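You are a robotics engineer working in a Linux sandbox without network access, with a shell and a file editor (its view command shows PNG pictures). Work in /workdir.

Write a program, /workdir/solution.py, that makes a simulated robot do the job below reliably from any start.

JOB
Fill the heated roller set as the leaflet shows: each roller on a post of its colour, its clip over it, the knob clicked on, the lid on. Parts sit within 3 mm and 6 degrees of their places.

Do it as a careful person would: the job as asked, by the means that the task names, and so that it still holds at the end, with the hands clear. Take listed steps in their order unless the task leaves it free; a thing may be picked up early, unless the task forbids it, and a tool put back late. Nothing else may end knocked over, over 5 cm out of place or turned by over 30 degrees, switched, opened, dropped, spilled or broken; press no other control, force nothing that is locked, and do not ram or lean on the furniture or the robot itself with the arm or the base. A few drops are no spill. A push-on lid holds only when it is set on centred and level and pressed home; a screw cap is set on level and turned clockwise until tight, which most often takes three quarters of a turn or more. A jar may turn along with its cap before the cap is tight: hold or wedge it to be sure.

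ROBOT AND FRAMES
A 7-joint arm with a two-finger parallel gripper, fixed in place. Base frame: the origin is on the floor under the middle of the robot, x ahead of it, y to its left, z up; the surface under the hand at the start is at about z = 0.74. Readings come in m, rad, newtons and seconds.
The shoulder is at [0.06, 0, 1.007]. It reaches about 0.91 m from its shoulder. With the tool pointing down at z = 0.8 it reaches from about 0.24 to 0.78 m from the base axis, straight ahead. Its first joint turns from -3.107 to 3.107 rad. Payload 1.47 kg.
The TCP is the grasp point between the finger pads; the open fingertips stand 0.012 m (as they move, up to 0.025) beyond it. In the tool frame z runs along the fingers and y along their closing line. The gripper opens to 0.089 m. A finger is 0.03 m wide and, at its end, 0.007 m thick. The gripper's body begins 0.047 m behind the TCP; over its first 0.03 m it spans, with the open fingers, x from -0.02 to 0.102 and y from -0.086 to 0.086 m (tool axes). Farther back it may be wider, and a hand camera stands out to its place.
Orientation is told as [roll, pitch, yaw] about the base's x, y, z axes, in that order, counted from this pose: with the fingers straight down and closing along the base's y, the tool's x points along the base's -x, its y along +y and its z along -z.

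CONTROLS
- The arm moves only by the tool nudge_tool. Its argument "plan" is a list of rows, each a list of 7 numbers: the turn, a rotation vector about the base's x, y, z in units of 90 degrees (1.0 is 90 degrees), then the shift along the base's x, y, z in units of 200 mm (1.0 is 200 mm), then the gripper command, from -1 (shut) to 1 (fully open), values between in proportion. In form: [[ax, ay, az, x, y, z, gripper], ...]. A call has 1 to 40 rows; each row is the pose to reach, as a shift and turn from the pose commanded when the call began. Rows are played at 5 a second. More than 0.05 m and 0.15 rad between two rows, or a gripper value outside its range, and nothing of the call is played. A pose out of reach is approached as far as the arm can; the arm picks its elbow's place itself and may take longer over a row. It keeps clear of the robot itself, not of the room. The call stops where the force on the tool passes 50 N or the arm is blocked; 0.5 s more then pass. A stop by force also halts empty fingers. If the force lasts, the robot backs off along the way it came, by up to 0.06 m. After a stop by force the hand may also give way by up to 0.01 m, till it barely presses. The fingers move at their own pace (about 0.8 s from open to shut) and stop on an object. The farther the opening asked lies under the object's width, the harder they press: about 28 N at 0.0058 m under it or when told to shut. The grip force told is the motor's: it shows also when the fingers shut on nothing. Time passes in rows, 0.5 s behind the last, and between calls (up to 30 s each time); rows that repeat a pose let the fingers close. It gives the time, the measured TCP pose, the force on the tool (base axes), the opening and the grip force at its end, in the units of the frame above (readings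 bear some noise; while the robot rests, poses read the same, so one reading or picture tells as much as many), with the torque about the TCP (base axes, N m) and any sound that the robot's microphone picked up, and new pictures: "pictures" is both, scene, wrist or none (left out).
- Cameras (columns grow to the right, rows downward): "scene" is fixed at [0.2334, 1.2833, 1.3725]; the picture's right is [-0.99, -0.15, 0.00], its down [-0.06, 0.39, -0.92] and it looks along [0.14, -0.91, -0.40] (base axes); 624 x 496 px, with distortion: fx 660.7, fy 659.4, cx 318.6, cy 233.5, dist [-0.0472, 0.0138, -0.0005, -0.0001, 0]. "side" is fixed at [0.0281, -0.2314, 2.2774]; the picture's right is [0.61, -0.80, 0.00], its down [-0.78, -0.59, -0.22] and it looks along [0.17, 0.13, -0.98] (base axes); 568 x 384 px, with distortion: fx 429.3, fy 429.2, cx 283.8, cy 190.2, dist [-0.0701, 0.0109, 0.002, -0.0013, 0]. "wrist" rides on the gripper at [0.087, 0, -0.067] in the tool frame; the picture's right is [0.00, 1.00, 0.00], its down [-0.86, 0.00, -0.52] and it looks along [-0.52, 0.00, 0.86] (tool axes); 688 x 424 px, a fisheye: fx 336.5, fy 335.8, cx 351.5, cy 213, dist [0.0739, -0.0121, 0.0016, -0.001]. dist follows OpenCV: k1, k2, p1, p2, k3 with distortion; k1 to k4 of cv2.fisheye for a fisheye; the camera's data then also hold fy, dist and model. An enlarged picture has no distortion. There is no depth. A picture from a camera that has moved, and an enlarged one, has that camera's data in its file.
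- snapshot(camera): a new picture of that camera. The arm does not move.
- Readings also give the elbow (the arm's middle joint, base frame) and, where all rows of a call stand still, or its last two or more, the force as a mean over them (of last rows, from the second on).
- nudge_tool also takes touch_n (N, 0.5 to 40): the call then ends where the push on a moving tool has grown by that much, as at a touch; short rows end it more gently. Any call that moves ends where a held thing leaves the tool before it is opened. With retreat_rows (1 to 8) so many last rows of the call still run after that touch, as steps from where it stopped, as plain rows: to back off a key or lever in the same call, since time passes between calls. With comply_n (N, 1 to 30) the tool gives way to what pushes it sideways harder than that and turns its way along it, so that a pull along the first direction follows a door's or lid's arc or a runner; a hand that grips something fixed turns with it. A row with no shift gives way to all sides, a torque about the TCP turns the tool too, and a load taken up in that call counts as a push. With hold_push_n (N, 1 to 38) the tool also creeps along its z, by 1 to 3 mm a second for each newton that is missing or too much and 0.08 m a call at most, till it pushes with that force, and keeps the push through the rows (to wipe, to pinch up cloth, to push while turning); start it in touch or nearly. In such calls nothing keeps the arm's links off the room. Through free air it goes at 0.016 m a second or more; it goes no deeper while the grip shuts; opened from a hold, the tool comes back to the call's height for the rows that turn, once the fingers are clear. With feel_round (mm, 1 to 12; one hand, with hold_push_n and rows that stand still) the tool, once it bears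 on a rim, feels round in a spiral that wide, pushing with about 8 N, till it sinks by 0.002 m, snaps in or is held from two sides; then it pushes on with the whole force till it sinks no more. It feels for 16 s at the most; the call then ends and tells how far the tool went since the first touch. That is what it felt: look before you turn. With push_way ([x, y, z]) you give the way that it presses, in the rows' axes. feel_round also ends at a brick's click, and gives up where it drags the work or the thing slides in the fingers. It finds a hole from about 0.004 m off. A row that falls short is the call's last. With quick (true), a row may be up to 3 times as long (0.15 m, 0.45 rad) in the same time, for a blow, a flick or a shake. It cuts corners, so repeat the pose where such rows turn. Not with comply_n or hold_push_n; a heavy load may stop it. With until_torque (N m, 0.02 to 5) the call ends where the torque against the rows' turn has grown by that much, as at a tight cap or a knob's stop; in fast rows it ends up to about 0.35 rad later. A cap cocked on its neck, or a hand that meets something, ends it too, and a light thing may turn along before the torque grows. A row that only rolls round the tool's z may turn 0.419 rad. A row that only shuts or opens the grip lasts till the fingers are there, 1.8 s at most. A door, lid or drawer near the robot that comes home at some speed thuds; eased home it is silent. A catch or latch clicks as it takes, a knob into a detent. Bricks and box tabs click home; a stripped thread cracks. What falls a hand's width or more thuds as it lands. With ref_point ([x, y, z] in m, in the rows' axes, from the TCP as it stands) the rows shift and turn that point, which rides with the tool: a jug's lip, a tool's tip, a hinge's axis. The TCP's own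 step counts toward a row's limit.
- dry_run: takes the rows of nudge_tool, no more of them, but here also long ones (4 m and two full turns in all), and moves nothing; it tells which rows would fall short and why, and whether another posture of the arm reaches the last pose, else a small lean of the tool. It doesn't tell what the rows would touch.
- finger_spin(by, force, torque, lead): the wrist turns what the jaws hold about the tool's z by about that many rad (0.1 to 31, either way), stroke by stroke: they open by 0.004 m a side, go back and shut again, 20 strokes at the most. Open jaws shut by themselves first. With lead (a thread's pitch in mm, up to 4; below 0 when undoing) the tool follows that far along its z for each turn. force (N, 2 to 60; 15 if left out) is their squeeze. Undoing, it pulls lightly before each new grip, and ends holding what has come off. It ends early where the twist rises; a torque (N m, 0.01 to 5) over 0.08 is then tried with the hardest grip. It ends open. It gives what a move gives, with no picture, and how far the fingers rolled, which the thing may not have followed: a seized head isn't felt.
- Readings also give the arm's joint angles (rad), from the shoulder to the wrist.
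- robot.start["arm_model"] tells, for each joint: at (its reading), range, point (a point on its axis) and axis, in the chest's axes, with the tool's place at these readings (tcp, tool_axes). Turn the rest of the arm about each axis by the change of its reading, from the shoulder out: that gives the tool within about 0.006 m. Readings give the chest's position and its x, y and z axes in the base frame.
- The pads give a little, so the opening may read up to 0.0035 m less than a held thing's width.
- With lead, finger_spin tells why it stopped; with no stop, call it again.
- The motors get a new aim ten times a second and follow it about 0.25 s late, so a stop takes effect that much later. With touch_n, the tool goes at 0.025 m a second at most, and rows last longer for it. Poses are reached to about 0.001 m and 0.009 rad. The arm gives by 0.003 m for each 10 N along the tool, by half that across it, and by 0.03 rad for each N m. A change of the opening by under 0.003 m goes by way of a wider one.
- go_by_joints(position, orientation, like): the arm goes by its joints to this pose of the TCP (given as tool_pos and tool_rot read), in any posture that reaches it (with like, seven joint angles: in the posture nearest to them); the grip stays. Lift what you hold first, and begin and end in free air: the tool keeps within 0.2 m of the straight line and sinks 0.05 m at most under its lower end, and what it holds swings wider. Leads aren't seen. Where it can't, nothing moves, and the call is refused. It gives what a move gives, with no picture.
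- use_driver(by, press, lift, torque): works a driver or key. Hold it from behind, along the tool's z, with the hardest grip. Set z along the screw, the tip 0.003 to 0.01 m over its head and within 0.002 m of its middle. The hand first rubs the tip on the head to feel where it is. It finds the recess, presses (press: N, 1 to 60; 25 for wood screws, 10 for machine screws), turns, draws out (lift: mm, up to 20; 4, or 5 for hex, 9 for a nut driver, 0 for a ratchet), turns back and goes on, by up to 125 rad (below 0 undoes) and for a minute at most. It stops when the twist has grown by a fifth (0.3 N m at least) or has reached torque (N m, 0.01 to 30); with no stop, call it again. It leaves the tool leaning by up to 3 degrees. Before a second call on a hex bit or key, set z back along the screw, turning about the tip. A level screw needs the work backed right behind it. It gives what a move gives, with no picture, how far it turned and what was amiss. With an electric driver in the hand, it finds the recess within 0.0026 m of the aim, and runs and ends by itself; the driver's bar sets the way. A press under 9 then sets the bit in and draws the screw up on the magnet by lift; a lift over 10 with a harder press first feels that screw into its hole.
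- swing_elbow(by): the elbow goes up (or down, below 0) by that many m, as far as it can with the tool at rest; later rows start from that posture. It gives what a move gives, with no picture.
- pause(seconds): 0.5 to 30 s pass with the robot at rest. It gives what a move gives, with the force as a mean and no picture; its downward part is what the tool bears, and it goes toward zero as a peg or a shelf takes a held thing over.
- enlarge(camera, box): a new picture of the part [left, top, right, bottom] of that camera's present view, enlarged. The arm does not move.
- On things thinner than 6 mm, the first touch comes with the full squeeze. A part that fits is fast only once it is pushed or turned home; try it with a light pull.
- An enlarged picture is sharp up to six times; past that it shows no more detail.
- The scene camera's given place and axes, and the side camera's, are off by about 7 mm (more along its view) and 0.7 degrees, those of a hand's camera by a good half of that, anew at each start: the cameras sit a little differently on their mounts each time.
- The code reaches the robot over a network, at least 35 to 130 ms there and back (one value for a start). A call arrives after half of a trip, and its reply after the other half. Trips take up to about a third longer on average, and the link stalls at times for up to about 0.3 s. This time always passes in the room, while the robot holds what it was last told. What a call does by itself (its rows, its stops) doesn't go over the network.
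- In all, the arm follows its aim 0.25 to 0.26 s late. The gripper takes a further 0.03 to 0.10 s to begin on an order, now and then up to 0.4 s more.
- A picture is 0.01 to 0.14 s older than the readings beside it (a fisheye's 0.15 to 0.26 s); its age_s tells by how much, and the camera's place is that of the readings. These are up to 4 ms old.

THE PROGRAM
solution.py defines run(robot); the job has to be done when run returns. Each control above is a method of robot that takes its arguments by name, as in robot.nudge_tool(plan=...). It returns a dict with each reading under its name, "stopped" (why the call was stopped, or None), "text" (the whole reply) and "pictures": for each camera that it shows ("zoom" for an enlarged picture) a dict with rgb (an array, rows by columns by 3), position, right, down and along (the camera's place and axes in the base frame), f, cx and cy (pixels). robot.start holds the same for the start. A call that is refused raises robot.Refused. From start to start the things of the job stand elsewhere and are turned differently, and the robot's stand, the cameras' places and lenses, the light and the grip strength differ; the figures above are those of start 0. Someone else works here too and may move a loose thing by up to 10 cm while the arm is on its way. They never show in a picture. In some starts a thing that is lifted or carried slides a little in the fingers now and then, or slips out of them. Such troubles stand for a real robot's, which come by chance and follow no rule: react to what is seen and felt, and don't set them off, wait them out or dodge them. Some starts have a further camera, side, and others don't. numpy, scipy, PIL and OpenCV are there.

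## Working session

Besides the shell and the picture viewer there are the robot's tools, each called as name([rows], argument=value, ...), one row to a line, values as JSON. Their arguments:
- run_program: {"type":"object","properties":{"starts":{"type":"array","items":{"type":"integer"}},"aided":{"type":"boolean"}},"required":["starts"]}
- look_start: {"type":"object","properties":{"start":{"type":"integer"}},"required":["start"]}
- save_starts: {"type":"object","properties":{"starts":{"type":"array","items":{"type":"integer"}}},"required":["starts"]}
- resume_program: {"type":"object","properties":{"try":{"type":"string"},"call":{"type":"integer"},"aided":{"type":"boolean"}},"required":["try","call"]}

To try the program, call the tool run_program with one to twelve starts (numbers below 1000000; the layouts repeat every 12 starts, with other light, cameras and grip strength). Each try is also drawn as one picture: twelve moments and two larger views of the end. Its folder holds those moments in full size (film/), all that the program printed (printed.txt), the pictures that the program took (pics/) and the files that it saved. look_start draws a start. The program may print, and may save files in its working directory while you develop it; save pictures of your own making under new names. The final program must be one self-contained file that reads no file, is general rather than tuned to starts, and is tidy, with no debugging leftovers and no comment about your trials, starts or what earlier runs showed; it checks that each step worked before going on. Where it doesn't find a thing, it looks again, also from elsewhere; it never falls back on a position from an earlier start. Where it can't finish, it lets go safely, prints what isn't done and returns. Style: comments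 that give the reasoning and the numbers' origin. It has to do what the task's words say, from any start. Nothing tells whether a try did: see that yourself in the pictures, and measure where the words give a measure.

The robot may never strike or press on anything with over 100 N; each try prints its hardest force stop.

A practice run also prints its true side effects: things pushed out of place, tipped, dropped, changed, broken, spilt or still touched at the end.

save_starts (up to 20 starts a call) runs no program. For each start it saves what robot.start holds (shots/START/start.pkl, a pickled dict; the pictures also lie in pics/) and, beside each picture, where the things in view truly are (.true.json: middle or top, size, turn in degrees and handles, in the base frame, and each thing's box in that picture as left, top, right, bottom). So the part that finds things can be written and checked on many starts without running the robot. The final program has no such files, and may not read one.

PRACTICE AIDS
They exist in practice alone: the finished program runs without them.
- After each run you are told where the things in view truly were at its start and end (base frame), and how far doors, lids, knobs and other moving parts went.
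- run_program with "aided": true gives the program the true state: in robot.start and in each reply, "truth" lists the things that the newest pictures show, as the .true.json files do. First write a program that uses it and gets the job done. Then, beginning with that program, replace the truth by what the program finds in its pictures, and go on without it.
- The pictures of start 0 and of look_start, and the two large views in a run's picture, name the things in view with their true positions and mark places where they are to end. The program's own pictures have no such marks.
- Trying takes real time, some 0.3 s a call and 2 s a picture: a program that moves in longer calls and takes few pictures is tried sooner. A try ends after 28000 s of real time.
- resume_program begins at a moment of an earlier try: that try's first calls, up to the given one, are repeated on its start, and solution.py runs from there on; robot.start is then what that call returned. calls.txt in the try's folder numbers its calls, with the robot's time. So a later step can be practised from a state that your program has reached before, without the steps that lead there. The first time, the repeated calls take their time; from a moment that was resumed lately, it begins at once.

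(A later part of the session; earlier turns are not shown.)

```bash
cd /workdir && sed -n 471,1005p solution.py
```

```text
# ---------------------------------------------------------------- pictures

def sample(image, pixels):
    """Bilinear values of a one-channel image at (..., 2) pixels."""
    h, w = image.shape
    x, y = np.clip(pixels[..., 0], 0, w - 1.001), np.clip(pixels[..., 1], 0, h - 1.001)
    i, j = y.astype(int), x.astype(int)
    a, b = y - i, x - j
    return ((1 - a) * ((1 - b) * image[i, j] + b * image[i, j + 1])
            + a * ((1 - b) * image[i + 1, j] + b * image[i + 1, j + 1]))


def disc(radius):
    return cv2.getStructuringElement(cv2.MORPH_ELLIPSE, (2 * radius + 1, 2 * radius + 1))


def camera_pose(picture):
    u, _, vt = np.linalg.svd(np.column_stack([picture[k] for k in ("right", "down", "along")]))
    return Pose(u @ vt, picture["position"])


class Camera:
    """What is known of the hand's camera: its told mount, the error of that, and its colour cast."""

    def __init__(self, picture, tool):
        self.mount = tool.inverse() @ camera_pose(picture)
        self.error = Pose()
        self.gain = np.ones(3, np.float32)

    def balance(self, views, heater):
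        """Scales the colour channels till the heater's white panel is grey."""
        panel = heater.out(lattice([-0.08, -0.112, PANEL_Z], [0.08, -0.08, PANEL_Z], 0.004).reshape(-1, 3))
        colours = []
        for view in views:
            pixels = view.project(panel)
            columns, rows = pixels[view.shows(pixels)].astype(int).T
            colours.append(view.map("smooth")[rows, columns] / self.gain + 1)
            view.forget()
        colours = np.concatenate(colours)
        self.gain = np.median(colours[:, 1:2] / colours, axis=0).astype(np.float32)


class View:
    """One picture of the hand's camera, plain (fisheye) or enlarged (pinhole)."""

    def __init__(self, picture, camera, opening):
        self.rgb = np.ascontiguousarray(picture["rgb"])
        self.height, self.width = self.rgb.shape[:2]
        self.camera, self.opening = camera, opening
        self.given = camera_pose(picture)
        self.tool = self.given @ camera.mount.inverse()
        self.focal = np.array([picture["f"], picture.get("fy", picture["f"])])
        self.centre = np.array([picture["cx"], picture["cy"]]) - 0.5  # told from the first pixel's corner
        self.dist = np.array(picture["dist"], float) if picture.get("model") == "fisheye" else None
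        self._maps = {}

    @property
    def pose(self):
        return self.given @ self.camera.error

    def _bend(self, angle):
        a2, k = angle * angle, self.dist
        return angle * (1 + a2 * (k[0] + a2 * (k[1] + a2 * (k[2] + a2 * k[3]))))

    def project(self, points):
        local = self.pose.into(points)
        xy, z = local[..., :2], local[..., 2:]
        if self.dist is None:
            return xy / np.maximum(z, 1e-3) * self.focal + self.centre
        r = np.maximum(np.linalg.norm(xy, axis=-1, keepdims=True), 1e-9)
        return xy / r * self._bend(np.minimum(np.arctan2(r, z), 1.5)) * self.focal + self.centre

    def rays(self, pixels):
        xy = (np.asarray(pixels, float) - self.centre) / self.focal
        r = np.maximum(np.linalg.norm(xy, axis=-1, keepdims=True), 1e-9)
        angles = np.linspace(0, 1.5, 300)
        angle = np.arctan(r) if self.dist is None else np.interp(r, self._bend(angles), angles)
        return np.concatenate([xy / r * np.sin(angle), np.cos(angle)], -1) @ self.pose.R.T

    def pixel_size(self, point):
        return np.linalg.norm(point - self.pose.p) / self.focal[0]

    def largest_span(self, length):
        """How many pixels a length can take up on things that stand on the table."""
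        return length * self.focal[0] / max(self.pose.p[2] - TABLE - 0.1, 0.08)

    def shows(self, pixels, past_fingers=True):
        inside = ((pixels >= 3) & (pixels <= [self.width - 4, self.height - 4])).all(-1)
        return inside & (sample(self.map("clear"), pixels) > 0.99) if past_fingers else inside

    def map(self, name, colour=None):
        if (name, colour) not in self._maps:
            make = getattr(self, "_" + name)
            self._maps[name, colour] = make(colour) if colour else make()
        return self._maps[name, colour]

    def forget(self):
        self._maps = {}

    def covered_by(self, clouds):
        """1 inside the outline of any of these convex clouds of points."""
        cover = np.zeros((self.height, self.width), np.uint8)
        for cloud in clouds:
            cv2.fillConvexPoly(cover, cv2.convexHull(np.clip(self.project(cloud), -2e4, 2e4).astype(np.int32)), 1)
        return cover

    def _clear(self):
        """Zero where the fingers, or the fisheye's black corners, hide the room."""
        cube = lattice([-1, -1, -1], [1, 1, 1], 1).reshape(-1, 3)
        fingers = list(zip(*hand_boxes(self.opening)))[:FINGER_BOXES]
        clear = 1 - self.covered_by([self.tool.out(centre + cube * (half + 0.001)) for centre, half in fingers])
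        if self.dist is not None:
            rows, columns = np.ogrid[:self.height, :self.width]
            clear[np.hypot(columns - self.centre[0], rows - self.centre[1]) > 1.13 * self.focal[0]] = 0
        return clear

    def _smooth(self):
        return cv2.GaussianBlur(self.rgb.astype(np.float32), (0, 0), 0.8) * self.camera.gain

    def _grey(self):
        return self.map("smooth").mean(2)

    def _tint(self, colour):
        """High on things of this colour and linear in the light, so its steepest fall marks their
        outline. Table, wood, greys and shadows all lie on one line from yellow to blue; the weights
        measure the way across that line, teal to one side, pink and purple to the other."""
        if colour == "clear":  # the lid lays a bluish veil over what is behind it
            return np.log(self.map("smooth") + 12) @ np.array([-200, 0, 200], np.float32)
        if colour not in COLOURS:  # from close by, a bluish sheen tells the knob from its shadow
            return self.map("smooth") @ np.array([-1.6, 0, 1] if colour == "sheen" else [-1, 0, 0], np.float32)
        across = self.map("smooth") @ np.array([0.86, -1.37, 0.51], np.float32)
        return -across if colour == "teal" else across

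    def _mask(self, colour):
        """1 where this colour is, at about half the saturation of its palest part."""
        red, green, blue = np.moveaxis(self.map("smooth"), 2, 0)
        grey = self.map("grey")
        if colour not in COLOURS:
            plain = np.abs(self.map("tint", "pink")) < 0.13 * (grey + 12)
            if colour == "slate":
                return (plain & (red < 0.62 * np.percentile(red[::4, ::4], 80))).astype(np.uint8)
            if colour == "handle":  # on the heater, where glints would spoil the measure below
                around = cv2.medianBlur(np.clip(grey, 0, 255).astype(np.uint8), min(int(self.largest_span(0.07)) | 1, 99))
                return (plain & (grey < 0.82 * around)).astype(np.uint8)
            # Knob and handle are darker than all round them. Unlike a shadow, their sheen is bluish.
            around = ndimage.grey_closing(red, int(self.largest_span(0.045)))
            return (plain & (red < around * np.where(blue > red, 0.74, 0.52))).astype(np.uint8)
        strong = self.map("tint", colour) > 0.13 * (grey + 12)
        if colour == "teal":
            return (strong & (blue > 0.8 * green)).astype(np.uint8)
        bluish = blue - green > 0.9 * (red - green)
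        return (strong & (bluish if colour == "purple" else ~bluish & (blue > 0.93 * green))).astype(np.uint8)

    def _filled(self, colour):
        """The mask with bores and slots filled in."""
        mask = self.map("mask", colour).copy()
        contours, tree = cv2.findContours(mask, cv2.RETR_CCOMP, cv2.CHAIN_APPROX_SIMPLE)
        largest = self.largest_span(0.02) ** 2
        holes = [c for c, t in zip(contours, tree[0] if contours else ()) if t[3] >= 0 and cv2.contourArea(c) < largest]
        return cv2.drawContours(mask, holes, -1, 1, -1)

    def _known(self, colour):
        """1 where a thing of this colour would show: not behind the fingers or other coloured parts."""
        others = sum(self.map("mask", c) for c in COLOURS if c != colour)
        others = cv2.dilate(cv2.morphologyEx(others, cv2.MORPH_OPEN, np.ones((3, 3))), np.ones((3, 3)))
        return self.map("clear") * (others == 0)


# ---------------------------------------------------------------- fitting shapes to pictures

def find_outline(thing, view, reach, others=()):
    """Looks across the thing's expected outline, up to `reach` (m) to each side, for its edge.
    Gives the outline points that found one, the normals of the planes of sight through those edges,
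    and how many points were looked for."""
    eye = view.pose.p
    fine = view.pixel_size(thing.pose.p) < 0.0004
    colour = "sheen" if fine and thing.kind == "knob" else thing.colour
    outline = thing.shape.fine_outline if fine else thing.shape.outline
    points, normal, along = outline(thing.pose.into(eye))
    points, normal, along = thing.pose.out(points), normal @ thing.pose.R.T, along @ thing.pose.R.T
    pixels = view.project(points)
    keep = view.shows(pixels)
    sight = unit(thing.pose.p - eye)
    for other in others:
        apart = other.pose.p - eye
        if np.linalg.norm(apart - sight * (apart @ sight)) > 0.05 + np.linalg.norm(thing.shape.half):
            continue
        if other.colour == thing.colour and np.linalg.norm(other.pose.p - thing.pose.p) < 0.01:
            continue  # the thing itself
        hides = (np.linalg.norm(points - eye, axis=1) > np.linalg.norm(apart) - 0.01) | (other.colour == thing.colour)
        for offset in (-0.0015, 0.0015):
            keep &= ~(hides & other.hits(eye, points + offset * normal - eye))
    points, normal, along, pixels = points[keep], normal[keep], along[keep], pixels[keep]
    if not len(points):
        return points, normal, 0
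    tangent = unit(view.project(points + 1e-4 * along) - pixels)
    across = tangent[:, ::-1] * [1, -1]
    across *= np.sign(((view.project(points + 1e-4 * normal) - pixels) * across).sum(1))[:, None]

    span = max(reach / view.pixel_size(thing.pose.p), 2.0)
    step = max(0.5, span / 16)
    offsets = np.arange(-np.ceil(span / step) - 6, np.ceil(span / step) + 7) * step
    lines = pixels[:, None] + offsets[:, None] * across[:, None]
    tint = sample(view.map("tint", colour), lines)
    fall = -ndimage.gaussian_filter1d(tint, 1.0, axis=1, order=1)
    if colour == "clear":
        leaves = np.ones_like(fall[:, 12:])
    elif colour in ("slate", "sheen"):  # a step out of the dark: the edge of a shadow beside it is lighter
        leaves = (tint[:, 12:] < 1.4 * tint[:, :-12]) * (255 / (12 + np.abs(tint[:, 6:-6]))) ** 1.5
    else:
        mask = sample(view.map("mask", colour), lines)
        leaves = np.maximum(mask[:, :-12], mask[:, 3:-9]) - np.minimum(mask[:, 12:], mask[:, 9:-3])
    merit = fall[:, 6:-6] * (0.15 + np.maximum(leaves, 0)) * np.exp(-0.7 * (offsets[6:-6] / span) ** 2)
    best, rows = merit.argmax(1), np.arange(len(points))
    around = best[:, None] + 6 + np.arange(-4, 5)
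    peak = fall[rows, best + 6]
    weights = np.maximum(fall[rows[:, None], around] - 0.5 * peak[:, None], 0) + 1e-9
    edge = pixels + ((weights * offsets[around]).sum(1) / weights.sum(1))[:, None] * across
    found = (leaves[rows, best] > 0.5) & (peak > 0.7 * step)
    plane = unit(np.cross(view.rays(edge), along))
    plane *= np.sign((plane * normal).sum(1))[:, None]
    return points[found], plane[found], len(points)


def edge_weights(errors, view, point, reach):
    """Edges are good to about half a pixel, the camera's place to 0.15 mm; far ones count less."""
    noise = np.hypot(0.5 * view.pixel_size(point), 0.00015)
    return 1 / (noise ** 2 * (1 + (errors / max(noise, reach / 5)) ** 2) ** 2)


FREE = np.array([0.01, 0.01, 0.01, 0.3, 0.3, 0.3])
LEVEL = np.array([0.01, 0.01, 0.01, 1e-6, 1e-6, 0.3])
ON_TABLE = np.array([0.003, 0.003, 1e-6, 1e-6, 1e-6, 0.03])


def refine(pose, pieces, views, reaches, slack=FREE, others=()):
    """Moves a pose till the outlines of its pieces (things in its frame) lie on the pictures' edges.
    `slack` is how far it may be expected to shift and turn along each of its own axes. Also gives
    the share of the outline that has an edge on it."""
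    first, support = pose, 0.0
    for reach in reaches:
        found, sought = [], 0
        for view in views:
            for piece in pieces:
                points, planes, count = find_outline(piece.at(pose @ piece.pose), view, reach, others)
                found.append((view, pose.into(points), planes))
                sought += count
        for _ in range(3):
            gone = first.inverse() @ pose
            A, b = np.diag(slack ** -2.0), -np.r_[gone.p, rotvec_of(gone.R)] / slack ** 2
            close = 0
            for view, local, planes in found:
                errors = ((pose.out(local) - view.pose.p) * planes).sum(1)
                normals = planes @ pose.R
                J = np.hstack([normals, np.cross(local, normals)])
                weighted = J.T * edge_weights(errors, view, pose.p, reach) / 8  # neighbours err alike
                A, b = A + weighted @ J, b - weighted @ errors
                close += (np.abs(errors) < 0.0006 + 0.7 * view.pixel_size(pose.p)).sum()
            pose = pose.nudged(np.linalg.solve(A, b))
        support = close / max(sought, 30)
    return pose, support


class Evidence:
    """Lines of sight round a place, each marked as showing a colour or not."""

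    def __init__(self, views, colour, place, radius, explained=(), count=22, held=False):
        self.eyes, self.rays, self.marks = [], [], []
        ticks = np.linspace(-1, 1, count)
        disc = np.stack(np.meshgrid(ticks, ticks, 0), -1).reshape(-1, 3)
        disc = disc[np.linalg.norm(disc, axis=1) <= 1] * radius
        for view in views:
            eye = view.pose.p
            points = place + disc @ axes_from(place - eye, [0.3, 0.8, 0.1]).T
            pixels, rays = view.project(points), unit(points - eye)
            known = view.shows(pixels)
            if not held:
                known &= sample(view.map("known", colour), pixels) > 0.5
            for thing in explained:
                if thing.colour == colour and np.linalg.norm(thing.pose.p - place) < 0.25:
                    known &= ~thing.hits(eye, rays)
                if thing.kind in ("body", "lid"):
                    nearer = points - np.array([0.02, 0.035, 0.05, 0.08, 0.12])[:, None, None] * rays
                    known &= (thing.whole()[-1].distance(nearer) > 0).all(0)
            if known.mean() > 0.2:
                self.eyes.append(eye)
                self.rays.append(rays[known].astype(np.float32))
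                self.marks.append(sample(view.map("filled", colour), pixels[known]).astype(np.float32))

    def count(self, shape, R, p):
        """For each pose: how many marked and unmarked lines of sight the shape covers."""
        marked, covered = np.zeros(len(p)), np.zeros(len(p))
        for eye, rays, marks in zip(self.eyes, self.rays, self.marks):
            hit = shape.hits(((eye - p)[:, None] @ R).astype(np.float32), rays @ R.astype(np.float32))
            marked += hit @ marks
            covered += hit.sum(1)
        return marked, covered - marked

    def climb(self, shape, R, p, spread, rng, rounds=6):
        """From many poses, breeds the one whose silhouette covers the marks best, and gives it with its
        marks less its misses. `spread` is the first round's scatter: shift and turn about the base's
        axes, and spin about the shape's own."""
        for i in range(rounds + 1):
            gain = np.subtract(*self.count(shape, R, p))
            best = np.argsort(-gain)[:6]
            if i == rounds:
                return Pose(R[best[0]], p[best[0]]), gain[best[0]]
            steps = rng.normal(size=(72, 7)) * spread * 0.14 ** (i / rounds)
            steps[:6] = 0
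            parents = np.tile(best, 12)
            p = p[parents] + steps[:, :3]
            R = (Rotation.from_rotvec(steps[:, 3:6]).as_matrix() @ R[parents]
                 @ Rotation.from_rotvec(steps[:, 6:] * UP).as_matrix())


def upright(pose):
    return Pose(axes_from(UP, pose.R[:, 1]), pose.p)


def top_up(pose):
    """Rollers and clips are alike at both ends: call the higher one the top."""
    return pose if pose.R[2, 2] >= 0 else pose @ Pose(END_OVER_END)


def coverage(thing, views, others):
    """How many lines of sight through the thing show its colour, and how many don't."""
    evidence = Evidence(views, thing.colour, thing.pose.p, np.linalg.norm(thing.shape.half), others)
    return np.ravel(evidence.count(thing.shape, thing.pose.R[None], thing.pose.p[None]))


def settle(thing, views, others, reaches=(0.004, 0.002, 0.0015)):
    """Refines a thing's pose and rates it from 0 to 1: its outline must lie on edges, and its
    inside must have its colour."""
    pieces = thing.at(Pose()).whole()
    pose, support = refine(thing.pose, pieces, views, (0.008,) * (thing.kind == "lid") + reaches, FREE, others)
    pose = top_up(pose)
    if thing.kind != "lid" and angle_between(pose.R[:, 2], UP) < 0.09:
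        pose, support = refine(upright(pose), pieces, views, reaches[-1:], LEVEL, others)
    fitted = thing.found_at(pose)
    marked, unmarked = coverage(fitted, views, others)
    least = 0.6 * (thing.kind == "lid")  # over the dark deck, its handle hardly stands out
    fitted.match = support * max(marked / max(marked + unmarked, 20), least) ** 2
    return fitted


def recognise(views, colour, kinds, place, others, rng):
    """The best of all ways that one of these kinds of part could stand, lie or lean near a place."""
    evidence = Evidence(views, colour, place, 0.03 if kinds == ("knob",) else 0.052, others)
    guesses = []
    for kind in kinds:
        shape = SHAPES[kind, colour]
        for tilt, wobble in [(0.0, 0.0)] if kind == "lid" else [(0.0, 0.0), (0.7, 0.25), (np.pi / 2, 0.06)]:
            angles = rng.uniform(-np.pi, np.pi, (160, 3))
            angles[:, 1] = tilt
            R = Rotation.from_euler("ZYZ", angles).as_matrix()
            p = place + rng.normal(size=(160, 3)) * 0.006
            spread = np.array([0.004, 0.004, 0.004, wobble, wobble, 0.2, 0.5 * (kind == "clip")])
            pose, gain = evidence.climb(shape, R, p, spread, rng)
            guesses.append((gain, Thing(kind, colour, shape, pose)))
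    top = max(gain for gain, _ in guesses)
    return max((settle(thing, views, others) for gain, thing in guesses if gain >= top - 0.25 * abs(top)),
               key=lambda thing: thing.match)


def best_views(views, place, count=5):
    """The views that show a place, nearest first."""
    showing = [v for v in views if v.shows(v.project(place + 0.012 * CORNERS)).mean() > 0.7]
    return sorted(showing, key=lambda v: np.linalg.norm(v.pose.p - place))[:count]


def occupied(views, colours, grid, known):
    """For each colour, the grid points where nearly all the views that could tell show it. A view
    can't tell behind a known thing of that colour, nor, for low points, behind the heater."""
    votes, voters = np.zeros((2, len(colours), len(grid)), np.uint8)
    for view in views:
        pixels = np.concatenate([np.round(view.project(part)).astype(np.int32) for part in np.array_split(grid, 40)])
        inside = np.flatnonzero(view.shows(pixels, past_fingers=False))
        columns, rows = pixels[inside].T
        screened = view.covered_by([t.cloud() for t in known if t.kind == "body"])[rows, columns]
        screened &= grid[inside, 2] < TABLE + 0.04
        for i, colour in enumerate(colours):
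            taken = cv2.dilate(view.covered_by([t.cloud() for t in known if t.colour == colour]), disc(2))
            solid = cv2.erode(cv2.dilate(view.map("filled", colour), disc(4)), disc(3))[rows, columns]
            tells = (view.map("known", colour) > taken)[rows, columns] & (solid >= screened)
            voters[i, inside] += tells
            votes[i, inside] += tells * solid
    return {c: grid[(votes[i] >= 2) & (votes[i] >= 0.74 * voters[i])] for i, c in enumerate(colours)}


def explain(views, colour, kinds, points, known, rng):
    """Accounts for a cloud of occupied points by parts, the bulkiest lump first."""
    found = []
    for thing in known:
        points = points[thing.distance(points) > 0.008]
    for _ in range(16):
        if not len(points):
            break
        bulk = cKDTree(points).query_ball_point(points, 0.02, return_length=True)
        if bulk.max() < 8:
            break
        apart = np.linalg.norm(points - points[bulk.argmax()], axis=1)
        place = points[apart < 0.035].mean(0)
        thing = recognise(best_views(views, place), colour, kinds, place, known + found, rng)
        keep = apart > 0.02
        if thing.match > 0.3 and not thing.overlaps(known + found):
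            found.append(thing)
            keep = (apart > 0.01) & (thing.distance(points) > 0.008)
        points = points[keep]
    return found


def fit_knob(knob, views, others, rng):
    """The knob in close-ups from several sides. Its shadow blurs its silhouette, so every lean is
    tried against the edges."""
    place = recognise(views, "dark", ("knob",), knob.pose.p, others, rng).pose.p
    leans = [np.eye(3)] + [turn(tilt * heading(way)) for tilt in (0.5, 1.0, 1.5) for way in np.arange(7) * 0.9]
    guesses = [knob] + [knob.at(Pose(R, place)) for R in leans]
    return max((settle(guess, views, others, (0.004, 0.003, 0.002, 0.0015)) for guess in guesses), key=lambda t: t.match)


def hole_down(knob, views):
    """The knob with its frame turned so that its hole is at the bottom. It is judged by the end that
    shows best: there the hole's rim, 3 to 4.5 mm from the middle, changes the brightness by half or
    more all round, where a shadow's edge would cross only a few spokes."""
    view = max(views, key=lambda v: abs(unit(knob.pose.into(v.pose.p))[2]))
    end = np.sign(knob.pose.into(view.pose.p)[2])
    middles = lattice([-0.003, -0.003, 0], [0.003, 0.003, 0], 0.001).reshape(-1, 1, 1, 3) + end * knob.shape.half * UP
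    spokes = heading(np.arange(24) * np.pi / 12)[:, None] * np.linspace(0.002, 0.011, 19)[:, None]
    grey = np.log(sample(view.map("grey"), view.project(knob.pose.out(middles + spokes))) + 12)
    inner, outer = (np.median(np.ptp(part, axis=-1), -1) for part in (grey[..., :9], grey[..., 10:]))
    return knob.end_over_end() if ((inner - outer).max() > 0.25) == (end > 0) else knob


def find_fallen_lid(views, heater, rng):
    """The lid as it lies on the heater or leans on it, or None. The handle tells its place, but only
    the box's edges tell how far it is rolled."""
    handle, guesses = Thing("lid", "handle", SHAPES["lid", "dark"], Pose()), []
    grid = (heater.p + lattice([-0.22, -0.22, 0.05], [0.22, 0.22, 0.16], 0.006)).reshape(-1, 3)
    votes = [sample(cv2.blur(np.float32(view.map("mask", "handle") * view.map("clear")), (7, 7)), pixels) * view.shows(pixels)
             for view in views for pixels in [view.project(grid)]]
    places = grid[np.argsort(-sum(votes))[:400]]
    while len(places) and len(guesses) < 10:
        close = np.linalg.norm(places - places[0], axis=1) < 0.03
        evidence = Evidence(views, "handle", places[close].mean(0), 0.06, count=40)
        R = Rotation.from_euler("zxy", rng.normal(size=(400, 3)) * [3, 0.2, 0.2]).as_matrix()
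        pose, _ = evidence.climb(handle.shape, R, rng.choice(places[close], 400), [0.004] * 3 + [0.12] * 3 + [0], rng, 15)
        pose, _ = refine(pose, [handle], views, (0.004, 0.002))
        guesses.append((sum(len(find_outline(handle.at(pose), view, 0.001)[0]) for view in views), pose))
        places = places[~close]
    _, pose = max(guesses, key=lambda guess: guess[0])
    pose, support = max((refine(pose.nudged([0, 0, 0, roll, 0, 0]), handle.whole(), views, (0.008, 0.004, 0.002, 0.0015))
                         for roll in np.arange(-4, 5) * 0.08), key=lambda fit: fit[1])
    return SEATS[-1].at(pose) if support > 0.4 else None


GRIP_SLACK = np.array([0.006, 0.001, 0.006, 0.004, 0.1, 0.1])  # the pads fix y, and the turn about x


def locate_in_hand(held, view, others, rng):
    """Where a held thing (tool frame) really is. It may have slid along the pads, swivelled between
    them or rolled."""
    def fit(guess):
        slack = GRIP_SLACK * dict(knob=0.2, lid=[1, 1, 1, 1, 1, 0.2]).get(held.kind, 1)  # little of the knob shows
        reaches = (0.01,) * (held.kind == "lid") + (0.004, 0.002, 0.001, 0.001)
        pose, support = refine(view.tool, guess.whole(), [view], reaches, slack, others)
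        fitted = held.found_at(view.tool.inverse() @ pose @ guess.pose)
        fitted.match = support
        return fitted

    def slipped(x, z, swivel, roll):
        return Pose().nudged([x, 0, z, 0, swivel, 0]) @ held.pose.nudged([0, 0, 0, 0, 0, roll])

    close = fit(held)
    if close.match > 0.8:
        return close
    if held.kind == "knob":
        slips = [(0, z, 0, 0) for z in (-0.007, -0.0035, 0.0035, 0.007)]
    elif held.kind == "lid":
        slips = [(x, 0, swivel, 0) for x in (-0.012, 0, 0.012) for swivel in (-0.3, -0.15, 0, 0.15, 0.3)]
    else:
        evidence = Evidence([view], held.colour, view.tool.out(held.pose.p), 0.06, others, count=36, held=True)
        spread, slips = np.array([0.008, 0.008, 0.3, 0.3 * (held.kind == "clip")]), np.zeros((1, 4))
        for scale in (1.0, 0.5, 0.25, 0.12):
            slips = slips[rng.integers(len(slips), size=300)] + rng.normal(size=(300, 4)) * spread * scale
            poses = [view.tool @ slipped(*slip) for slip in slips]
            marked, unmarked = evidence.count(held.shape, np.array([p.R for p in poses]), np.array([p.p for p in poses]))
            slips = slips[np.argsort(unmarked - marked)[:6]]
    far = max((fit(held.at(slipped(*slip))) for slip in slips), key=lambda thing: thing.match)
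    return far if far.match > close.match + 0.1 else close


def circle_centre(points):
    """The centre of the circle in the x-y plane that most of these points lie on."""
    weights = np.ones(len(points))
    for _ in range(8):
        terms = np.column_stack([2 * points[:, :2], np.ones(len(points))]) * weights[:, None]
        centre = np.linalg.lstsq(terms, (points ** 2).sum(1) * weights, rcond=None)[0] * [1, 1, 0]
        radii = np.linalg.norm(points - centre, axis=1)
        weights = 1 / (1 + ((radii - np.median(radii)) / 0.0003) ** 2)
    return centre


def locate_on_roller(clip, view):
    """Where a clip on its roller really is, or None if none shows. Seen from straight above, the
    outline of the two steps out at the clip's tips, which are 100 degrees apart. Each step is the
    wall's 2 mm or more, less 0.6 mm since the roller's top is nearer to the camera."""
    rim = clip.pose.nudged([*clip.shape.half * UP, 0, 0, 0])
    rays = heading(np.radians(np.arange(0, 360, 0.5)))
    radii = clip.shape.radius + np.arange(0.005, -0.009, -0.0001)
    pixels = view.project(rim.out(radii[:, None] * rays[:, None]))
    grey = sample(view.map("grey"), pixels)
    lit = grey > 0.17 * np.median(grey[:, -25])  # the deck mirrors colours, at up to 0.15 of the roller's brightness
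    coloured = lit & (sample(view.map("mask", clip.colour), pixels) > 0.5)
    reach = radii[cv2.medianBlur(coloured.astype(np.uint8), 9).argmax(1)]
    rise = ndimage.correlate1d(reach, np.sign(np.arange(-24, 25)) / 24, mode="wrap")
    pairs = np.array([(i, (i + apart) % len(rays)) for i in range(len(rays)) for apart in range(160, 241)])
    first, last = pairs[(np.maximum(rise[pairs[:, 1]], 0) * -rise[pairs[:, 0]]).argmax()]
    back = np.arange(last + 15, last + (first - last) % len(rays) - 15) % len(rays)
    wall = reach[back, None] * rays[back]
    centre = circle_centre(wall)
    radius = np.median(np.linalg.norm(wall - centre, axis=1))
    tips = (ndimage.uniform_filter1d(reach, 49, mode="wrap")[:, None] * rays)[[first, last]] - centre
    front = unit(tips).sum(0)
    if (min(-rise[first], rise[last]) < 0.0007 or abs(radius - clip.shape.radius) > 0.0015
            or abs(angle_between(*tips) - 2 * clip.shape.gap) > 0.11):
        return None
    return clip.at(clip.pose.nudged([*centre, 0, 0, np.arctan2(front[0], -front[1])]))


# ---------------------------------------------------------------- the heater

def spot_heater(view, centre, span, height, yaws):
    """Searches one view, redrawn as from above, for the heater's pattern: three rows of colour on a
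```

```bash
cd /workdir && sed -n 1006,1525p solution.py
```

```text
    dark deck with a light rim. Gives the best pose and its score, 1 at most."""
    cell = 0.003
    ground = lattice([*(centre[:2] - span - 0.15), height], [*(centre[:2] + span + 0.15), height], cell)[:, :, 0]
    pixels = view.project(ground)
    seen = view.shows(pixels)
    maps = {c: (sample(view.map("filled" if c in COLOURS else "mask", c), pixels) * seen).astype(np.float32)
            for c in COLOURS + ("slate",)}
    maps["deck"] = np.minimum(sum(maps.values()), 1)
    maps["rim"] = (seen - maps["deck"]).astype(np.float32)
    patch = lattice([-0.15, -0.15, 0], [0.15, 0.15, 0], cell)[:, :, 0]
    best = (-1.0, None)
    for yaw in yaws:
        local = patch @ turn(yaw * UP)
        from_deck = DECK.distance(local * [1, 1, 0] + DECK.pose.p * UP)
        shapes = {c: np.any([d.distance(local) < 0.001 for d in DISCS if d.colour == c], 0) for c in COLOURS}
        shapes["deck"] = from_deck < 0
        shapes["rim"] = (from_deck > 0.003) & (BODY.distance(local * [1, 1, 0] + BODY.pose.p * UP) < 0)
        score = 1.0
        for name, shape in shapes.items():
            share = cv2.matchTemplate(maps[name], (shape / shape.sum()).astype(np.float32), cv2.TM_CCORR)
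            score = score * np.maximum(share, 0) ** (1 / 3 if name in COLOURS else 1)
        i, j = np.unravel_index(score.argmax(), score.shape)
        if score[i, j] > best[0]:
            best = (float(score[i, j]), Pose(turn(yaw * UP), ground[i + len(patch) // 2, j + len(patch) // 2]))
    return best[::-1]


def placed(pose, things):
    return [thing.at(pose @ thing.pose) for thing in things]


def calibrate(camera, heater, views):
    """The camera sits some millimetres off its told place. Seen from all sides, the heater's discs
    agree on one place only with the right correction: solve for both together."""
    own = []
    for view in views:
        pose, score = spot_heater(view, heater.p, 0.03, heater.p[2], yaw_of(heater) + np.arange(-2, 3) * 0.035)
        if score > 0.15:
            pose, support = refine(pose, DISCS, [view], (0.005, 0.003, 0.0015), LEVEL, placed(pose, POSTS))
            if support > 0.6:
                own.append((view, pose))
    if len(own) < 3:
        return heater, np.inf
    slack = np.r_[LEVEL * [1, 1, 0.2, 1, 1, 1], [0.008] * 3, [0.012] * 3]
    for _ in range(2):
        found = []
        for view, pose in own:
            for disc in placed(pose, DISCS):
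                points, planes, _ = find_outline(disc, view, 0.0012, placed(pose, POSTS))
                found.append((view, pose.into(points), planes @ view.pose.R))
        for reach in (0.2, 0.05, 0.005, 0.001, 0.001):
            A, b, left = np.diag(slack ** -2.0), np.zeros(12), []
            for view, local, planes in found:
                seen_from = view.pose.inverse() @ heater
                points, normals = seen_from.out(local), planes @ seen_from.R
                errors = (points * planes).sum(1)
                J = np.hstack([normals, np.cross(local, normals), -planes, -np.cross(points, planes)])
                weighted = J.T * edge_weights(errors, view, heater.p, reach)
                A, b = A + weighted @ J, b - weighted @ errors
                left.append(errors)
            step = np.linalg.solve(A, b)
            heater, camera.error = heater.nudged(step[:6]), camera.error.nudged(step[6:])
        own = [(view, heater) for view, _ in own]
    return heater, float(np.median(np.abs(np.concatenate(left))))


# ---------------------------------------------------------------- the rest of the table

def find_leaflet(views, rng):
    """The leaflet leans on an easel. Its print, matched between views, gives points on its front.
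    Gives a list with a block in its place, or an empty one."""
    finder, features = cv2.SIFT_create(1500), []
    for view in views:
        grey = cv2.normalize(cv2.cvtColor(view.rgb, cv2.COLOR_RGB2GRAY), None, 0, 255, cv2.NORM_MINMAX)
        keys, descriptors = finder.detectAndCompute(grey, view.map("clear"))
        if len(keys) > 2:
            features.append((view.pose.p, view.rays([key.pt for key in keys]), descriptors))
    points = [np.empty((0, 3))]
    for i, (eye_a, rays_a, descriptors_a) in enumerate(features):
        for eye_b, rays_b, descriptors_b in features[i + 1:i + 3]:
            in_plane = np.abs(unit(np.cross(rays_a, eye_b - eye_a)) @ rays_b.T) < 0.004
            likeness = unit(descriptors_a) @ unit(descriptors_b).T
            a = np.flatnonzero((likeness * in_plane).max(1) > np.maximum(likeness.max(1) - 0.01, 0.85))
            u, v = rays_a[a], rays_b[(likeness * in_plane)[a].argmax(1)]
            normal = np.cross(u, v)
            depth = (np.cross(eye_b - eye_a, v) * normal).sum(1) / ((normal ** 2).sum(1) + 1e-9)
            points.append(eye_a + depth[:, None] * u)
    points = np.concatenate(points)
    points = points[(np.abs(points[:, 2] - TABLE - 0.2) < 0.185) & (np.linalg.norm(points[:, :2], axis=1) < 1.3)]
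    best = np.zeros(len(points), bool)
    for _ in range(1500 if len(points) > 30 else 0):
        a, b, c = points[rng.choice(len(points), 3, replace=False)]
        normal = unit(np.cross(b - a, c - a))
        on_plane = np.abs((points - a) @ normal) < 0.004
        if 0.1 < abs(normal[2]) < 0.85 and on_plane.sum() > best.sum():
            best = on_plane
    points = points[best]
    if len(points) < 30:
        return []
    points = points[cKDTree(points).query(points, 8)[0][:, -1] < 0.06]
    normal = np.linalg.svd(points - points.mean(0), full_matrices=False)[2][2]
    front = Pose(axes_from(normal * np.sign(normal[2]), UP), points.mean(0))
    across = front.into(points)[:, 0]
    foot = (TABLE - front.p[2]) / front.R[2, 1]
    middle = [(across.min() + across.max()) / 2, foot + LEAFLET.half[1], -LEAFLET.half[2]]
    return [Thing("leaflet", "white", LEAFLET, front @ Pose(p=middle))]


def find_boards(views):
    """The height of the ground in each cell of the map: the table, or a board where it looks like
    wood. Red less blue is about 0.06 of the brightness on the table and 0.34 on wood."""
    ground = lattice([*MAP_LOW + 0.0015, TABLE + BOARD], [*MAP_HIGH - 0.001, TABLE + BOARD], 4 * CELL)[:, :, 0]
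    votes = np.zeros(ground.shape[:2])
    for view in views:
        pixels, smooth = view.project(ground), view.map("smooth")
        warmth = (smooth[..., 0] - smooth[..., 2]) / (view.map("grey") + 12)
        bare = sum(view.map("mask", colour) for colour in COLOURS + ("dark",)) == 0
        votes += view.shows(pixels) * sample(np.sign(warmth - 0.21) * bare, pixels)
    wood = cv2.morphologyEx((votes > 0).astype(np.uint8), cv2.MORPH_OPEN, disc(3))
    wood = cv2.morphologyEx(wood, cv2.MORPH_CLOSE, disc(8))
    return np.float32(TABLE + BOARD * np.kron(wood, np.ones((4, 4), np.uint8)))


class Table:
    """What is known of the table: the heater with its filled seats, the loose parts, the rest."""

    def __init__(self, heater, views, rng):
        self.rng = rng
        self.leaflet, self.ground = find_leaflet(views, rng), find_boards(views)
        self.loose, self.filled = [], []
        self.move_heater(heater)
        self.take_stock(views)
        self.level_places = self._level_places()

    def _level_places(self):
        """Points 0.035 clear of a board's edge. They lie among the things that stand on the table,
        and so on the table."""
        outline = np.concatenate([t.cloud() for t in self.loose + self.assembly[:1]])[:, :2].astype(np.float32)
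        hull = cv2.convexHull(outline)
        places = lattice([*outline.min(0), 0], [*outline.max(0), 0], 0.015).reshape(-1, 3)
        places = places[[cv2.pointPolygonTest(hull, p[:2].tolist(), True) > 0.04 for p in places]]
        around = np.array([self.ground[cells(places + 0.035 * heading(a))] for a in np.arange(12) * np.pi / 6])
        places[:, 2] = around[0]
        return places[np.ptp(around, axis=0) < 0.001]

    def move_heater(self, pose):
        self.heater, self.assembly = pose, placed(pose, [BODY, DECK, SHAFT] + POSTS + self.filled)

    def mark(self, seat, filled):
        self.filled = [s for s in SEATS if (filled if s is seat else s in self.filled)]
        self.move_heater(self.heater)

    def seated(self, seat):
        """The part as it would sit on this seat."""
        return seat.at(self.heater @ seat.pose)

    def things(self):
        return self.leaflet + self.assembly + self.loose

    def others(self, thing=None):
        """All that may hide a thing, or be taken for it."""
        return [t for t in self.assembly + self.loose + placed(self.heater, DISCS) if t is not thing and t.kind != "deck"]

    def free_seats(self, part):
        """The seats for such a part that are empty and, for a clip, have their roller."""
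        rollers = [tuple(seat.pose.p[:2]) for seat in self.filled]
        return [seat for seat in SEATS if seat.like(part) and seat not in self.filled
                and (seat.kind != "clip" or tuple(seat.pose.p[:2]) in rollers)]

    def missing(self, part):
        """How many such parts are unaccounted for."""
        return sum(map(part.like, SEATS)) - sum(map(part.like, self.filled + self.loose))

    def lid_is_off(self):
        """On the table or a board, the lid's handle is under 0.1 high."""
        return any(thing.kind == "lid" and thing.pose.p[2] < TABLE + 0.11 for thing in self.loose)

    def strike_off(self, views, centre, radius):
        """Takes the parts round a point off the list unless these views show them in their places, for
        a falling part may have pushed them. Gives those of them that may be there all the same."""
        doubted = []
        for thing in [t for t in self.loose if np.linalg.norm((t.pose.p - centre)[:2]) < radius]:
            showing, others = best_views(views, thing.pose.p), self.others(thing)
            marked, unmarked = coverage(thing, showing[:3], others)
            if marked + unmarked > 60 and marked < unmarked:
                self.loose.remove(thing)
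            elif thing.colour in COLOURS:
                seen = settle(thing, showing, others)
                if seen.match < 0.4 or np.linalg.norm(seen.pose.p - thing.pose.p) > 0.005:
                    self.loose.remove(thing)
                    doubted.append(thing)
        return doubted

    def _free_space(self, centre, radius):
        """Layer by layer, the points round a place where a loose part could be."""
        low, high = np.maximum(centre[:2] - radius, MAP_LOW), np.minimum(centre[:2] + radius, MAP_HIGH)
        floor = lattice([*low, 0], [*high, 0], 0.006).reshape(-1, 3)
        floor = floor[(np.linalg.norm((floor - centre)[:, :2], axis=1) < radius) & (np.linalg.norm(floor, axis=1) > 0.2)]
        for height in np.arange(0.008, 0.141, 0.006):
            layer = floor + (TABLE + height) * UP
            layer = layer[self.assembly[0].distance(layer) > 0.003]
            for leaflet in self.leaflet:
                local = leaflet.pose.into(layer)
                layer = layer[(local[:, 2] > 0.014) | (np.abs(local[:, 0]) > LEAFLET.half[0])]
            yield layer.astype(np.float32)

    def take_stock(self, views, centre=np.zeros(3), radius=1.05):
        """Looks in these views, round a point, for all the parts that are unaccounted for."""
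        doubted = self.strike_off(views, centre, radius - 0.05)
        grid, body = np.concatenate(list(self._free_space(centre, radius))), self.assembly[0]
        wanted = {(seat.kind, seat.colour) for seat in SEATS if self.missing(seat) > 0}
        clouds = occupied(views, sorted({colour for _, colour in wanted}), grid, self.others())
        searches = [(colour, ("roller", "clip"), clouds[colour]) for colour in COLOURS if colour in clouds]
        if ("lid", "dark") in wanted:
            searches.append(("dark", ("lid",), clouds["dark"][np.abs(clouds["dark"][:, 2] - TABLE - 0.095) < 0.018]))
        if ("knob", "dark") in wanted:
            dark = clouds["dark"]  # on the table or the panel: the deck is as dark as the knob
            on_panel = (body.distance(dark) < 0.03) & (self.heater.into(dark)[:, 1] < -DECK.shape.half[1])
            searches.append(("dark", ("knob",), dark[(dark[:, 2] < TABLE + 0.035) | on_panel]))
        for colour, kinds, points in searches:
            for thing in sorted(explain(views, colour, kinds, points, self.others(), self.rng), key=lambda t: -t.match):
                if self.missing(thing) > 0 and thing.match > 0.5 * (colour == "dark"):  # shadows rate up to 0.4
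                    self.loose.append(thing)
        for thing in doubted:
            if self.missing(thing) > 0 and not thing.overlaps(self.loose):
                self.loose.append(thing)

    def fit_heater(self, views, held=None):
        """The heater's pose by its deck and its bare discs, or None if it isn't near where it was."""
        covered = [tuple(seat.pose.p[:2]) for seat in self.filled]
        pieces = [DECK] + [mark for mark in DISCS if tuple(mark.pose.p[:2]) not in covered]
        others = [t for t in self.others() if t.kind not in ("body", "disc")] + placed(views[0].tool, [held] * bool(held))
        pose, support = refine(self.heater, pieces, views, (0.005, 0.003, 0.0015, 0.001), ON_TABLE, others)
        return pose if support > 0.6 else None


# ---------------------------------------------------------------- room for the hand

CELL = 0.001
MAP_LOW, MAP_HIGH = np.array([-0.4, -1.06]), np.array([1.12, 1.06])  # all that the arm can reach
MARGINS = (0.0015, 0.003, 0.006, 0.012)
CRAMPED = (np.inf, 2.0, 0.8, 0.1, 0.0)  # the cost of a pose, by how many of the margins it keeps
CRUISE = TABLE + 0.145  # the lowest point of hand and load on the way: 0.035 over rollers on their posts


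def cells(points):
    last = np.round((MAP_HIGH - MAP_LOW) / CELL) - 1
    return tuple(np.clip(np.rint((points[:, :2] - MAP_LOW) / CELL), 0, last).astype(int).T)


def relief_of(thing):
    """A thing's top as seen from above, once for each margin, and its window in the map."""
    if thing.relief is None:
        pieces = thing.whole()
        cloud = np.concatenate([piece.cloud() for piece in pieces])
        (i0, i1), (j0, j1) = cells(np.array([cloud.min(0) - 0.015, cloud.max(0) + 0.015]))
        top = cloud[:, 2].max()
        points = lattice([*MAP_LOW + CELL * np.array([i0, j0]), top], [*MAP_LOW + CELL * np.array([i1, j1]), top], CELL)
        heights = np.zeros(points.shape[:2], np.float32)
        points, falling = points.reshape(-1, 3), np.arange(heights.size)
        while len(falling):
            gap = np.min([piece.distance(points[falling]) for piece in pieces], 0)
            heights.flat[falling[gap < 0.0003]] = points[falling[gap < 0.0003], 2]
            points[falling, 2] -= np.maximum(gap, 0.001)
            falling = falling[(gap >= 0.0003) & (points[falling, 2] > cloud[:, 2].min())]
        layers = [cv2.dilate(heights, disc(int(margin / CELL + 0.01))) + margin for margin in MARGINS]
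        thing.relief = np.s_[i0:i1 + 1, j0:j1 + 1], np.stack(layers, -1)
    return thing.relief


class Relief:
    """The heights of all that is on the table. What is above them can also be reached from above."""

    def __init__(self, ground, things):
        self.heights = np.repeat(ground[..., None] + np.float32(MARGINS[0]), len(MARGINS), -1)
        for thing in things:
            window, layers = relief_of(thing)
            np.maximum(self.heights[window], layers, out=self.heights[window])

    def room(self, points):
        """How many of the margins these points keep."""
        return int((self.heights[cells(points)] < points[:, 2:]).all(0).sum())


@functools.lru_cache(None)
def hand_cloud(millimetres):
    """Points on the hand (tool frame) at this opening: close together on the fingers, and with
    3 mm to spare farther up, where its shape is known less well."""
    clouds = []
    for i, (centre, half) in enumerate(zip(*hand_boxes(millimetres / 1000))):
        spare, spacing = (0.0, 0.005 if i % 5 < 2 else 0.009) if i < FINGER_BOXES else (0.003, 0.013)
        cloud = Block(2 * (half + spare), spacing=spacing).cloud
        clouds.append(centre + np.unique(cloud, axis=0))
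    return np.concatenate(clouds)


def bulk(opening, held=None):
    """Points on the hand and on what it holds (tool frame)."""
    return np.concatenate([hand_cloud(round(opening * 1000))] + [p.cloud() for p in (held.whole() if held else ())])


def aloft(pose, points):
    """This pose, raised till none of the points (tool frame) is under the cruising height."""
    return pose.shifted(UP * max(CRUISE - pose.out(points)[:, 2].min(), 0))


BOWL = 0.068 * np.concatenate([np.sin(a) * heading(np.linspace(0, 6.28, int(2 + 18 * np.sin(a)))) - np.cos(a) * UP
                               for a in np.linspace(0, np.pi / 2, 5)])  # the links are about 0.1 thick


def underside(model, joints):
    """Points under the wrist and the forearm, which come low when the hand is tilted."""
    points = model.forward(joints)[1]
    centres = points[5] + np.array([0, 0.2, 0.4, 0.6])[:, None] * (points[3] - points[5])
    return (centres[:, None] + BOWL).reshape(-1, 3)


# ---------------------------------------------------------------- choosing grasps

# tool: its pose in the thing's frame. seat: None at a spot on the table. posture: the joint angles above it.
Grasp = collections.namedtuple("Grasp", "cost tool width opening posture", defaults=[None] * 4)
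Landing = collections.namedtuple("Landing", "cost pose seat posture", defaults=[None] * 3)
STEEPEST = np.radians(77)  # the most that the hand is tilted
LET_GO = 0.005  # how much wider than a part the fingers open between its neighbours on the heater
REGRASP = 3.0  # the cost of setting a part down to take it anew


def awkwardness(R):
    """Tilting costs, and more so with the camera underneath, where it sees little."""
    return np.arccos(np.clip(-R[2, 2], -1, 1)) ** 2 + max(-R[2, 0], 0)


def side_grasps(thing):
    """For each turn of the hand with the pads on the thing's sides: its cost, the width, and the
    tool's poses (thing's frame) at several depths, with their own costs."""
    length, up = thing.shape.length, thing.pose.R[2]
    spins = np.arange(4) * np.pi / 2 if thing.kind == "lid" else np.arange(24) * np.pi / 12
    if thing.kind != "lid" and thing.tilt() > 0.1:
        spins = np.r_[spins, np.arctan2(up[1], up[0]) + np.array([0, np.pi])]  # closing line level
    axis = np.arange(-length / 2, length / 2, 0.001)[:, None] * UP
    for lean in np.radians(np.arange(-165, 181, 15)):
        depths = []
        for along in (0.3, 0.17, 0.04, -0.04, -0.17, -0.3):
            for past in (0.012, 0.007, 0.003, -0.001):
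                tip = Pose(tool_axes(0, lean), along * length * UP).nudged([0, 0, past, 0, 0, 0])
                x, _, z = tip.into(axis).T
                contact = 0.001 * ((np.abs(x) < 0.0135) & (np.abs(z + 0.02) < 0.0175)).sum()
                end = np.sign(along)
                to_spare = (end * tip.out([[0.016, 0, 0], [-0.016, 0, 0]])[:, 2]).min() + length / 2
                if contact >= 0.007 and end * np.cos(lean) > -0.01 and to_spare > 0.0035:
                    depths.append((max(1 - contact / 0.021, 0) + 0.1 * (0.3 - abs(along)), tip))
        if thing.kind == "knob" and np.isclose(abs(np.cos(lean)), 0.5):
            # To turn it over: only so do the pads' corners clear the table both as it stands and as it lies.
            depths.append((0.8, Pose(tool_axes(0, lean), 0.022 * np.cos(lean) * UP).nudged([0, 0, 0.0055, 0, 0, 0])))
        if thing.kind == "knob" and abs(np.cos(lean)) < 0.3:  # to tip it from its side onto its bottom
            depths.append((0.8, Pose(tool_axes(0, lean), 0.008 * UP).nudged([0, 0, 0.006, 0, 0, 0])))
        depths.sort(key=lambda depth: depth[0])
        for spin in spins if depths else ():
            askew = np.arccos(abs(dict(clip=np.sin(spin), lid=np.cos(spin)).get(thing.kind, 1)))
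            if thing.kind == "clip" and askew > 1.06:  # a pad would slip into the gap
                continue
            width = 2 * thing.shape.half[0 if askew > 1.5 else 1]
            yield 1.5 * askew, width, Pose(turn(spin * UP)), depths


def end_grasps(thing):
    """The same with the pads on the two ends of a lying part, to get it out of a tight place."""
    if thing.tilt() < 1.2:
        return
    for end in (UP, -UP):
        R = axes_from([-1, 0, 0], end)
        depths = [(50 * (0.009 - past + abs(aside)), Pose(R, R @ [aside, 0, past]))
                  for aside in (0, 0.008, -0.008) for past in (0.009, 0.003)]
        for lean in np.radians(np.arange(-45, 46, 15)):
            yield 2.0, thing.shape.length, Pose(turn((np.arctan2(*thing.pose.R[2, 1::-1]) + lean) * UP)), depths


class Planner:
    """Chooses how to take a part and where to bring it, for the table as it is now."""

    def __init__(self, arm, table, without=None):
        self.model, self.joints, self.table = arm.model, arm.joints, table
        self.relief = Relief(table.ground, [thing for thing in table.things() if thing is not without])

    def spots(self):
        """Places on the table to set a part down on, the roomiest first."""
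        free = (self.relief.heights[::4, ::4, 0] < TABLE + BOARD + 0.004).astype(np.uint8)
        space = 4 * CELL * cv2.distanceTransform(free, cv2.DIST_L2, 5)
        places = self.table.level_places
        i, j = cells(places)
        away = np.linalg.norm((places - self.model.shoulder)[:, :2], axis=1)
        merit = np.minimum(space[i // 4, j // 4], 0.14) - 0.3 * np.abs(away - 0.48)
        spots = []
        for n in np.argsort(-merit):
            if 0.28 < away[n] < 0.67 and all(np.linalg.norm(places[n] - spot) > 0.07 for spot in spots):
                spots.append(places[n])
            if len(spots) == 6:
                break
        return spots

    def rate(self, pose, opening, held, joints):
        """What a tool pose costs for want of room and in travel from these joint angles, and its posture."""
        hand = bulk(opening)
        cost = CRAMPED[self.relief.room(pose.out(hand))]
        low = self.model.solve(pose) if cost < np.inf else None
        high = None if low is None else self.model.solve(aloft(pose, bulk(opening, held)), low)
        if high is None or self.relief.room(underside(self.model, low)) < 3:
            return np.inf, None
        return cost + 0.04 * np.abs(high - joints).max() + 0.5 * max(abs(high[6]) - 2.5, 0), high

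    def cheapest(self, landings, held, opening, joints, limit):
        best, tool = Landing(limit), held.pose.inverse()
        rated = [(landing.cost + awkwardness(landing.pose.R @ tool.R), landing) for landing in landings
                 if -(landing.pose.R @ tool.R)[2, 2] > np.cos(STEEPEST)]
        for cost, landing in sorted(rated, key=lambda pair: pair[0]):
            if cost >= best.cost:
                break
            if landing.seat is None:
                footprint = held.at(landing.pose.shifted(0.012 * UP)).whole()[-1].cloud()
                if self.relief.room(footprint) < len(MARGINS):
                    continue
            more, posture = self.rate(landing.pose @ tool, opening, held, joints)
            if cost + more < best.cost:
                best = landing._replace(cost=cost + more, posture=posture)
        return best if best.pose else None

    def on_heater(self, held):
        """The poses in which a held part is on one of its free seats."""
        closing = held.pose.R[1]
        if abs(closing[2]) > 0.5 or held.kind == "clip" and abs(closing[0]) < np.cos(0.56):
            return []
        yaws = dict(clip=[0.0], lid=[0.0, np.pi]).get(held.kind, np.arange(16) * np.pi / 8)
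        if held.kind in ("roller", "knob"):
            yaws = yaws - np.arctan2(closing[1], closing[0])
        ends = [np.eye(3)] if held.colour == "dark" else [np.eye(3), END_OVER_END]
        return [Landing(0.1 * (seat.pose.p[0] != 0), self.table.heater @ seat.pose @ Pose(end @ turn(yaw * UP)), seat)
                for seat in self.table.free_seats(held) for yaw in yaws for end in ends]

    def on_table(self, held):
        """The poses in which it rests at a free spot: on end if the hand can tilt so far, else lying."""
        rests = [(REGRASP, np.eye(3))] + [(REGRASP, END_OVER_END)] * (held.colour != "dark")
        if held.kind == "clip":  # it lies still only with its gap upward
            rests.append((2.4 * REGRASP, axes_from([0, -1, 0], UP).T))
        if held.kind == "knob":  # so squat a thing falls flat from any tilt under 59 degrees
            closing = unit(held.pose.R[1] * [1, 1, 0] + [1e-6, 0, 0])
            rests += [(1.3 * REGRASP, turn(np.radians(tilt) * closing)) for tilt in (-35, 35)]
        if held.kind != "lid":
            rests.append((3.5 * REGRASP, axes_from(-held.pose.R[2] * [1, 1, 0] + [1e-6, 0, 0], UP).T))
        for cost, R in rests:
            height = -held.at(Pose(R)).whole()[-1].cloud()[:, 2].min()
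            for n, spot in enumerate(self.spots):
                for yaw in np.arange(12) * np.pi / 6:
                    yield Landing(cost + 0.1 * n, Pose(turn(yaw * UP) @ R, spot + height * UP))

    def landing(self, held, width, joints=None, limit=np.inf, seats=True):
        """Where to bring a part that is held so (tool frame): a seat, or a spot for a new grasp."""
        joints = self.joints if joints is None else joints
        best = self.cheapest(self.on_heater(held), held, width + LET_GO, joints, limit) if seats else None
        limit = best.cost if best else limit
        if limit > REGRASP:
            best = self.cheapest(self.on_table(held), held, min(width + 0.016, OPEN), joints, limit) or best
        return best

    def grasp(self, thing, shunned=(), seats=True):
        """The grasp that costs least together with its landing, or None. `shunned` are turns of the
        hand that have failed on this part."""
        options = []
        for cost, width, spin, depths in itertools.chain(side_grasps(thing), end_grasps(thing)):
            R = thing.pose.R @ spin.R @ depths[0][1].R
            if -R[2, 2] > np.cos(STEEPEST) and abs(R[2, 1]) < 0.45:
                cost += awkwardness(R) + sum(1.5 * (np.linalg.norm(R - old) < 0.6) for old in shunned)
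                options.append((cost, width, spin, depths))
        best, weighed = Grasp(np.inf), 0
        for cost, width, spin, depths in sorted(options, key=lambda option: option[0]):
            if cost >= best.cost or best.tool and weighed > 60:
                break
            fits = []
            for (shallow, tip), gap in itertools.product(depths, (0.016, 0.008)):
                if not fits or shallow + CRAMPED[3] < min(fits)[0]:
                    tool, opening = (spin @ tip).nudged([0, 0, -fingertip(width), 0, 0, 0]), min(width + gap, OPEN)
                    reaching = bulk(opening) + (fingertip(width) - fingertip(opening)) * UP
                    room = self.relief.room((thing.pose @ tool).out(reaching))
                    fits += [(shallow + CRAMPED[room], len(fits), shallow, tool, opening)] * (room > 0)
            if not fits or cost + min(fits)[0] >= best.cost:
                continue
            _, _, shallow, tool, opening = min(fits)
            held = thing.at(tool.inverse())
            more, posture = self.rate(thing.pose @ tool, opening, held, self.joints)
            cost += shallow + more
            if cost < best.cost:
                weighed += 1
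                landing = self.landing(held, width, posture, best.cost - cost, seats)
                if landing:
                    best = Grasp(cost + landing.cost, tool, width, opening, posture)
        return best if best.tool else None

    def route(self, goal, points):
        """Postures to pass on the way to `goal`, so that these points (tool frame) stay clear: none,
        one that keeps the way from sagging, or ones with the hand drawn in and up."""
        start = self.joints
        middle = (start + goal) / 2
        level = self.model.solve(aloft(self.model.forward(middle)[0], points), middle)
        drawn_in = [np.r_[joints[0], -0.3, 0, 1.85, 0, 1.6, joints[6]] for joints in (start, goal)]
        for vias in ([], [middle if level is None else level], [(sum(drawn_in) / 2 + middle) / 2], drawn_in[:1], drawn_in[1:]):
            stops = [start, *vias, goal]
            postures = [a + (b - a) * s for a, b in zip(stops, stops[1:]) for s in np.linspace(0.06, 0.94, 14)]
            clouds = (self.model.forward(joints)[0].out(points) for joints in postures)
            if all(cloud[:, 2].min() > CRUISE - 0.018 and self.relief.room(cloud) == len(MARGINS) for cloud in clouds):
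                return vias
        return drawn_in


# ---------------------------------------------------------------- the arm

GAZE_LEAN = 0.43  # a line of sight this far off the fingers' direction passes well clear of them
GAZE = np.array([-np.sin(GAZE_LEAN), 0, np.cos(GAZE_LEAN)])


class Dropped(Exception):
```

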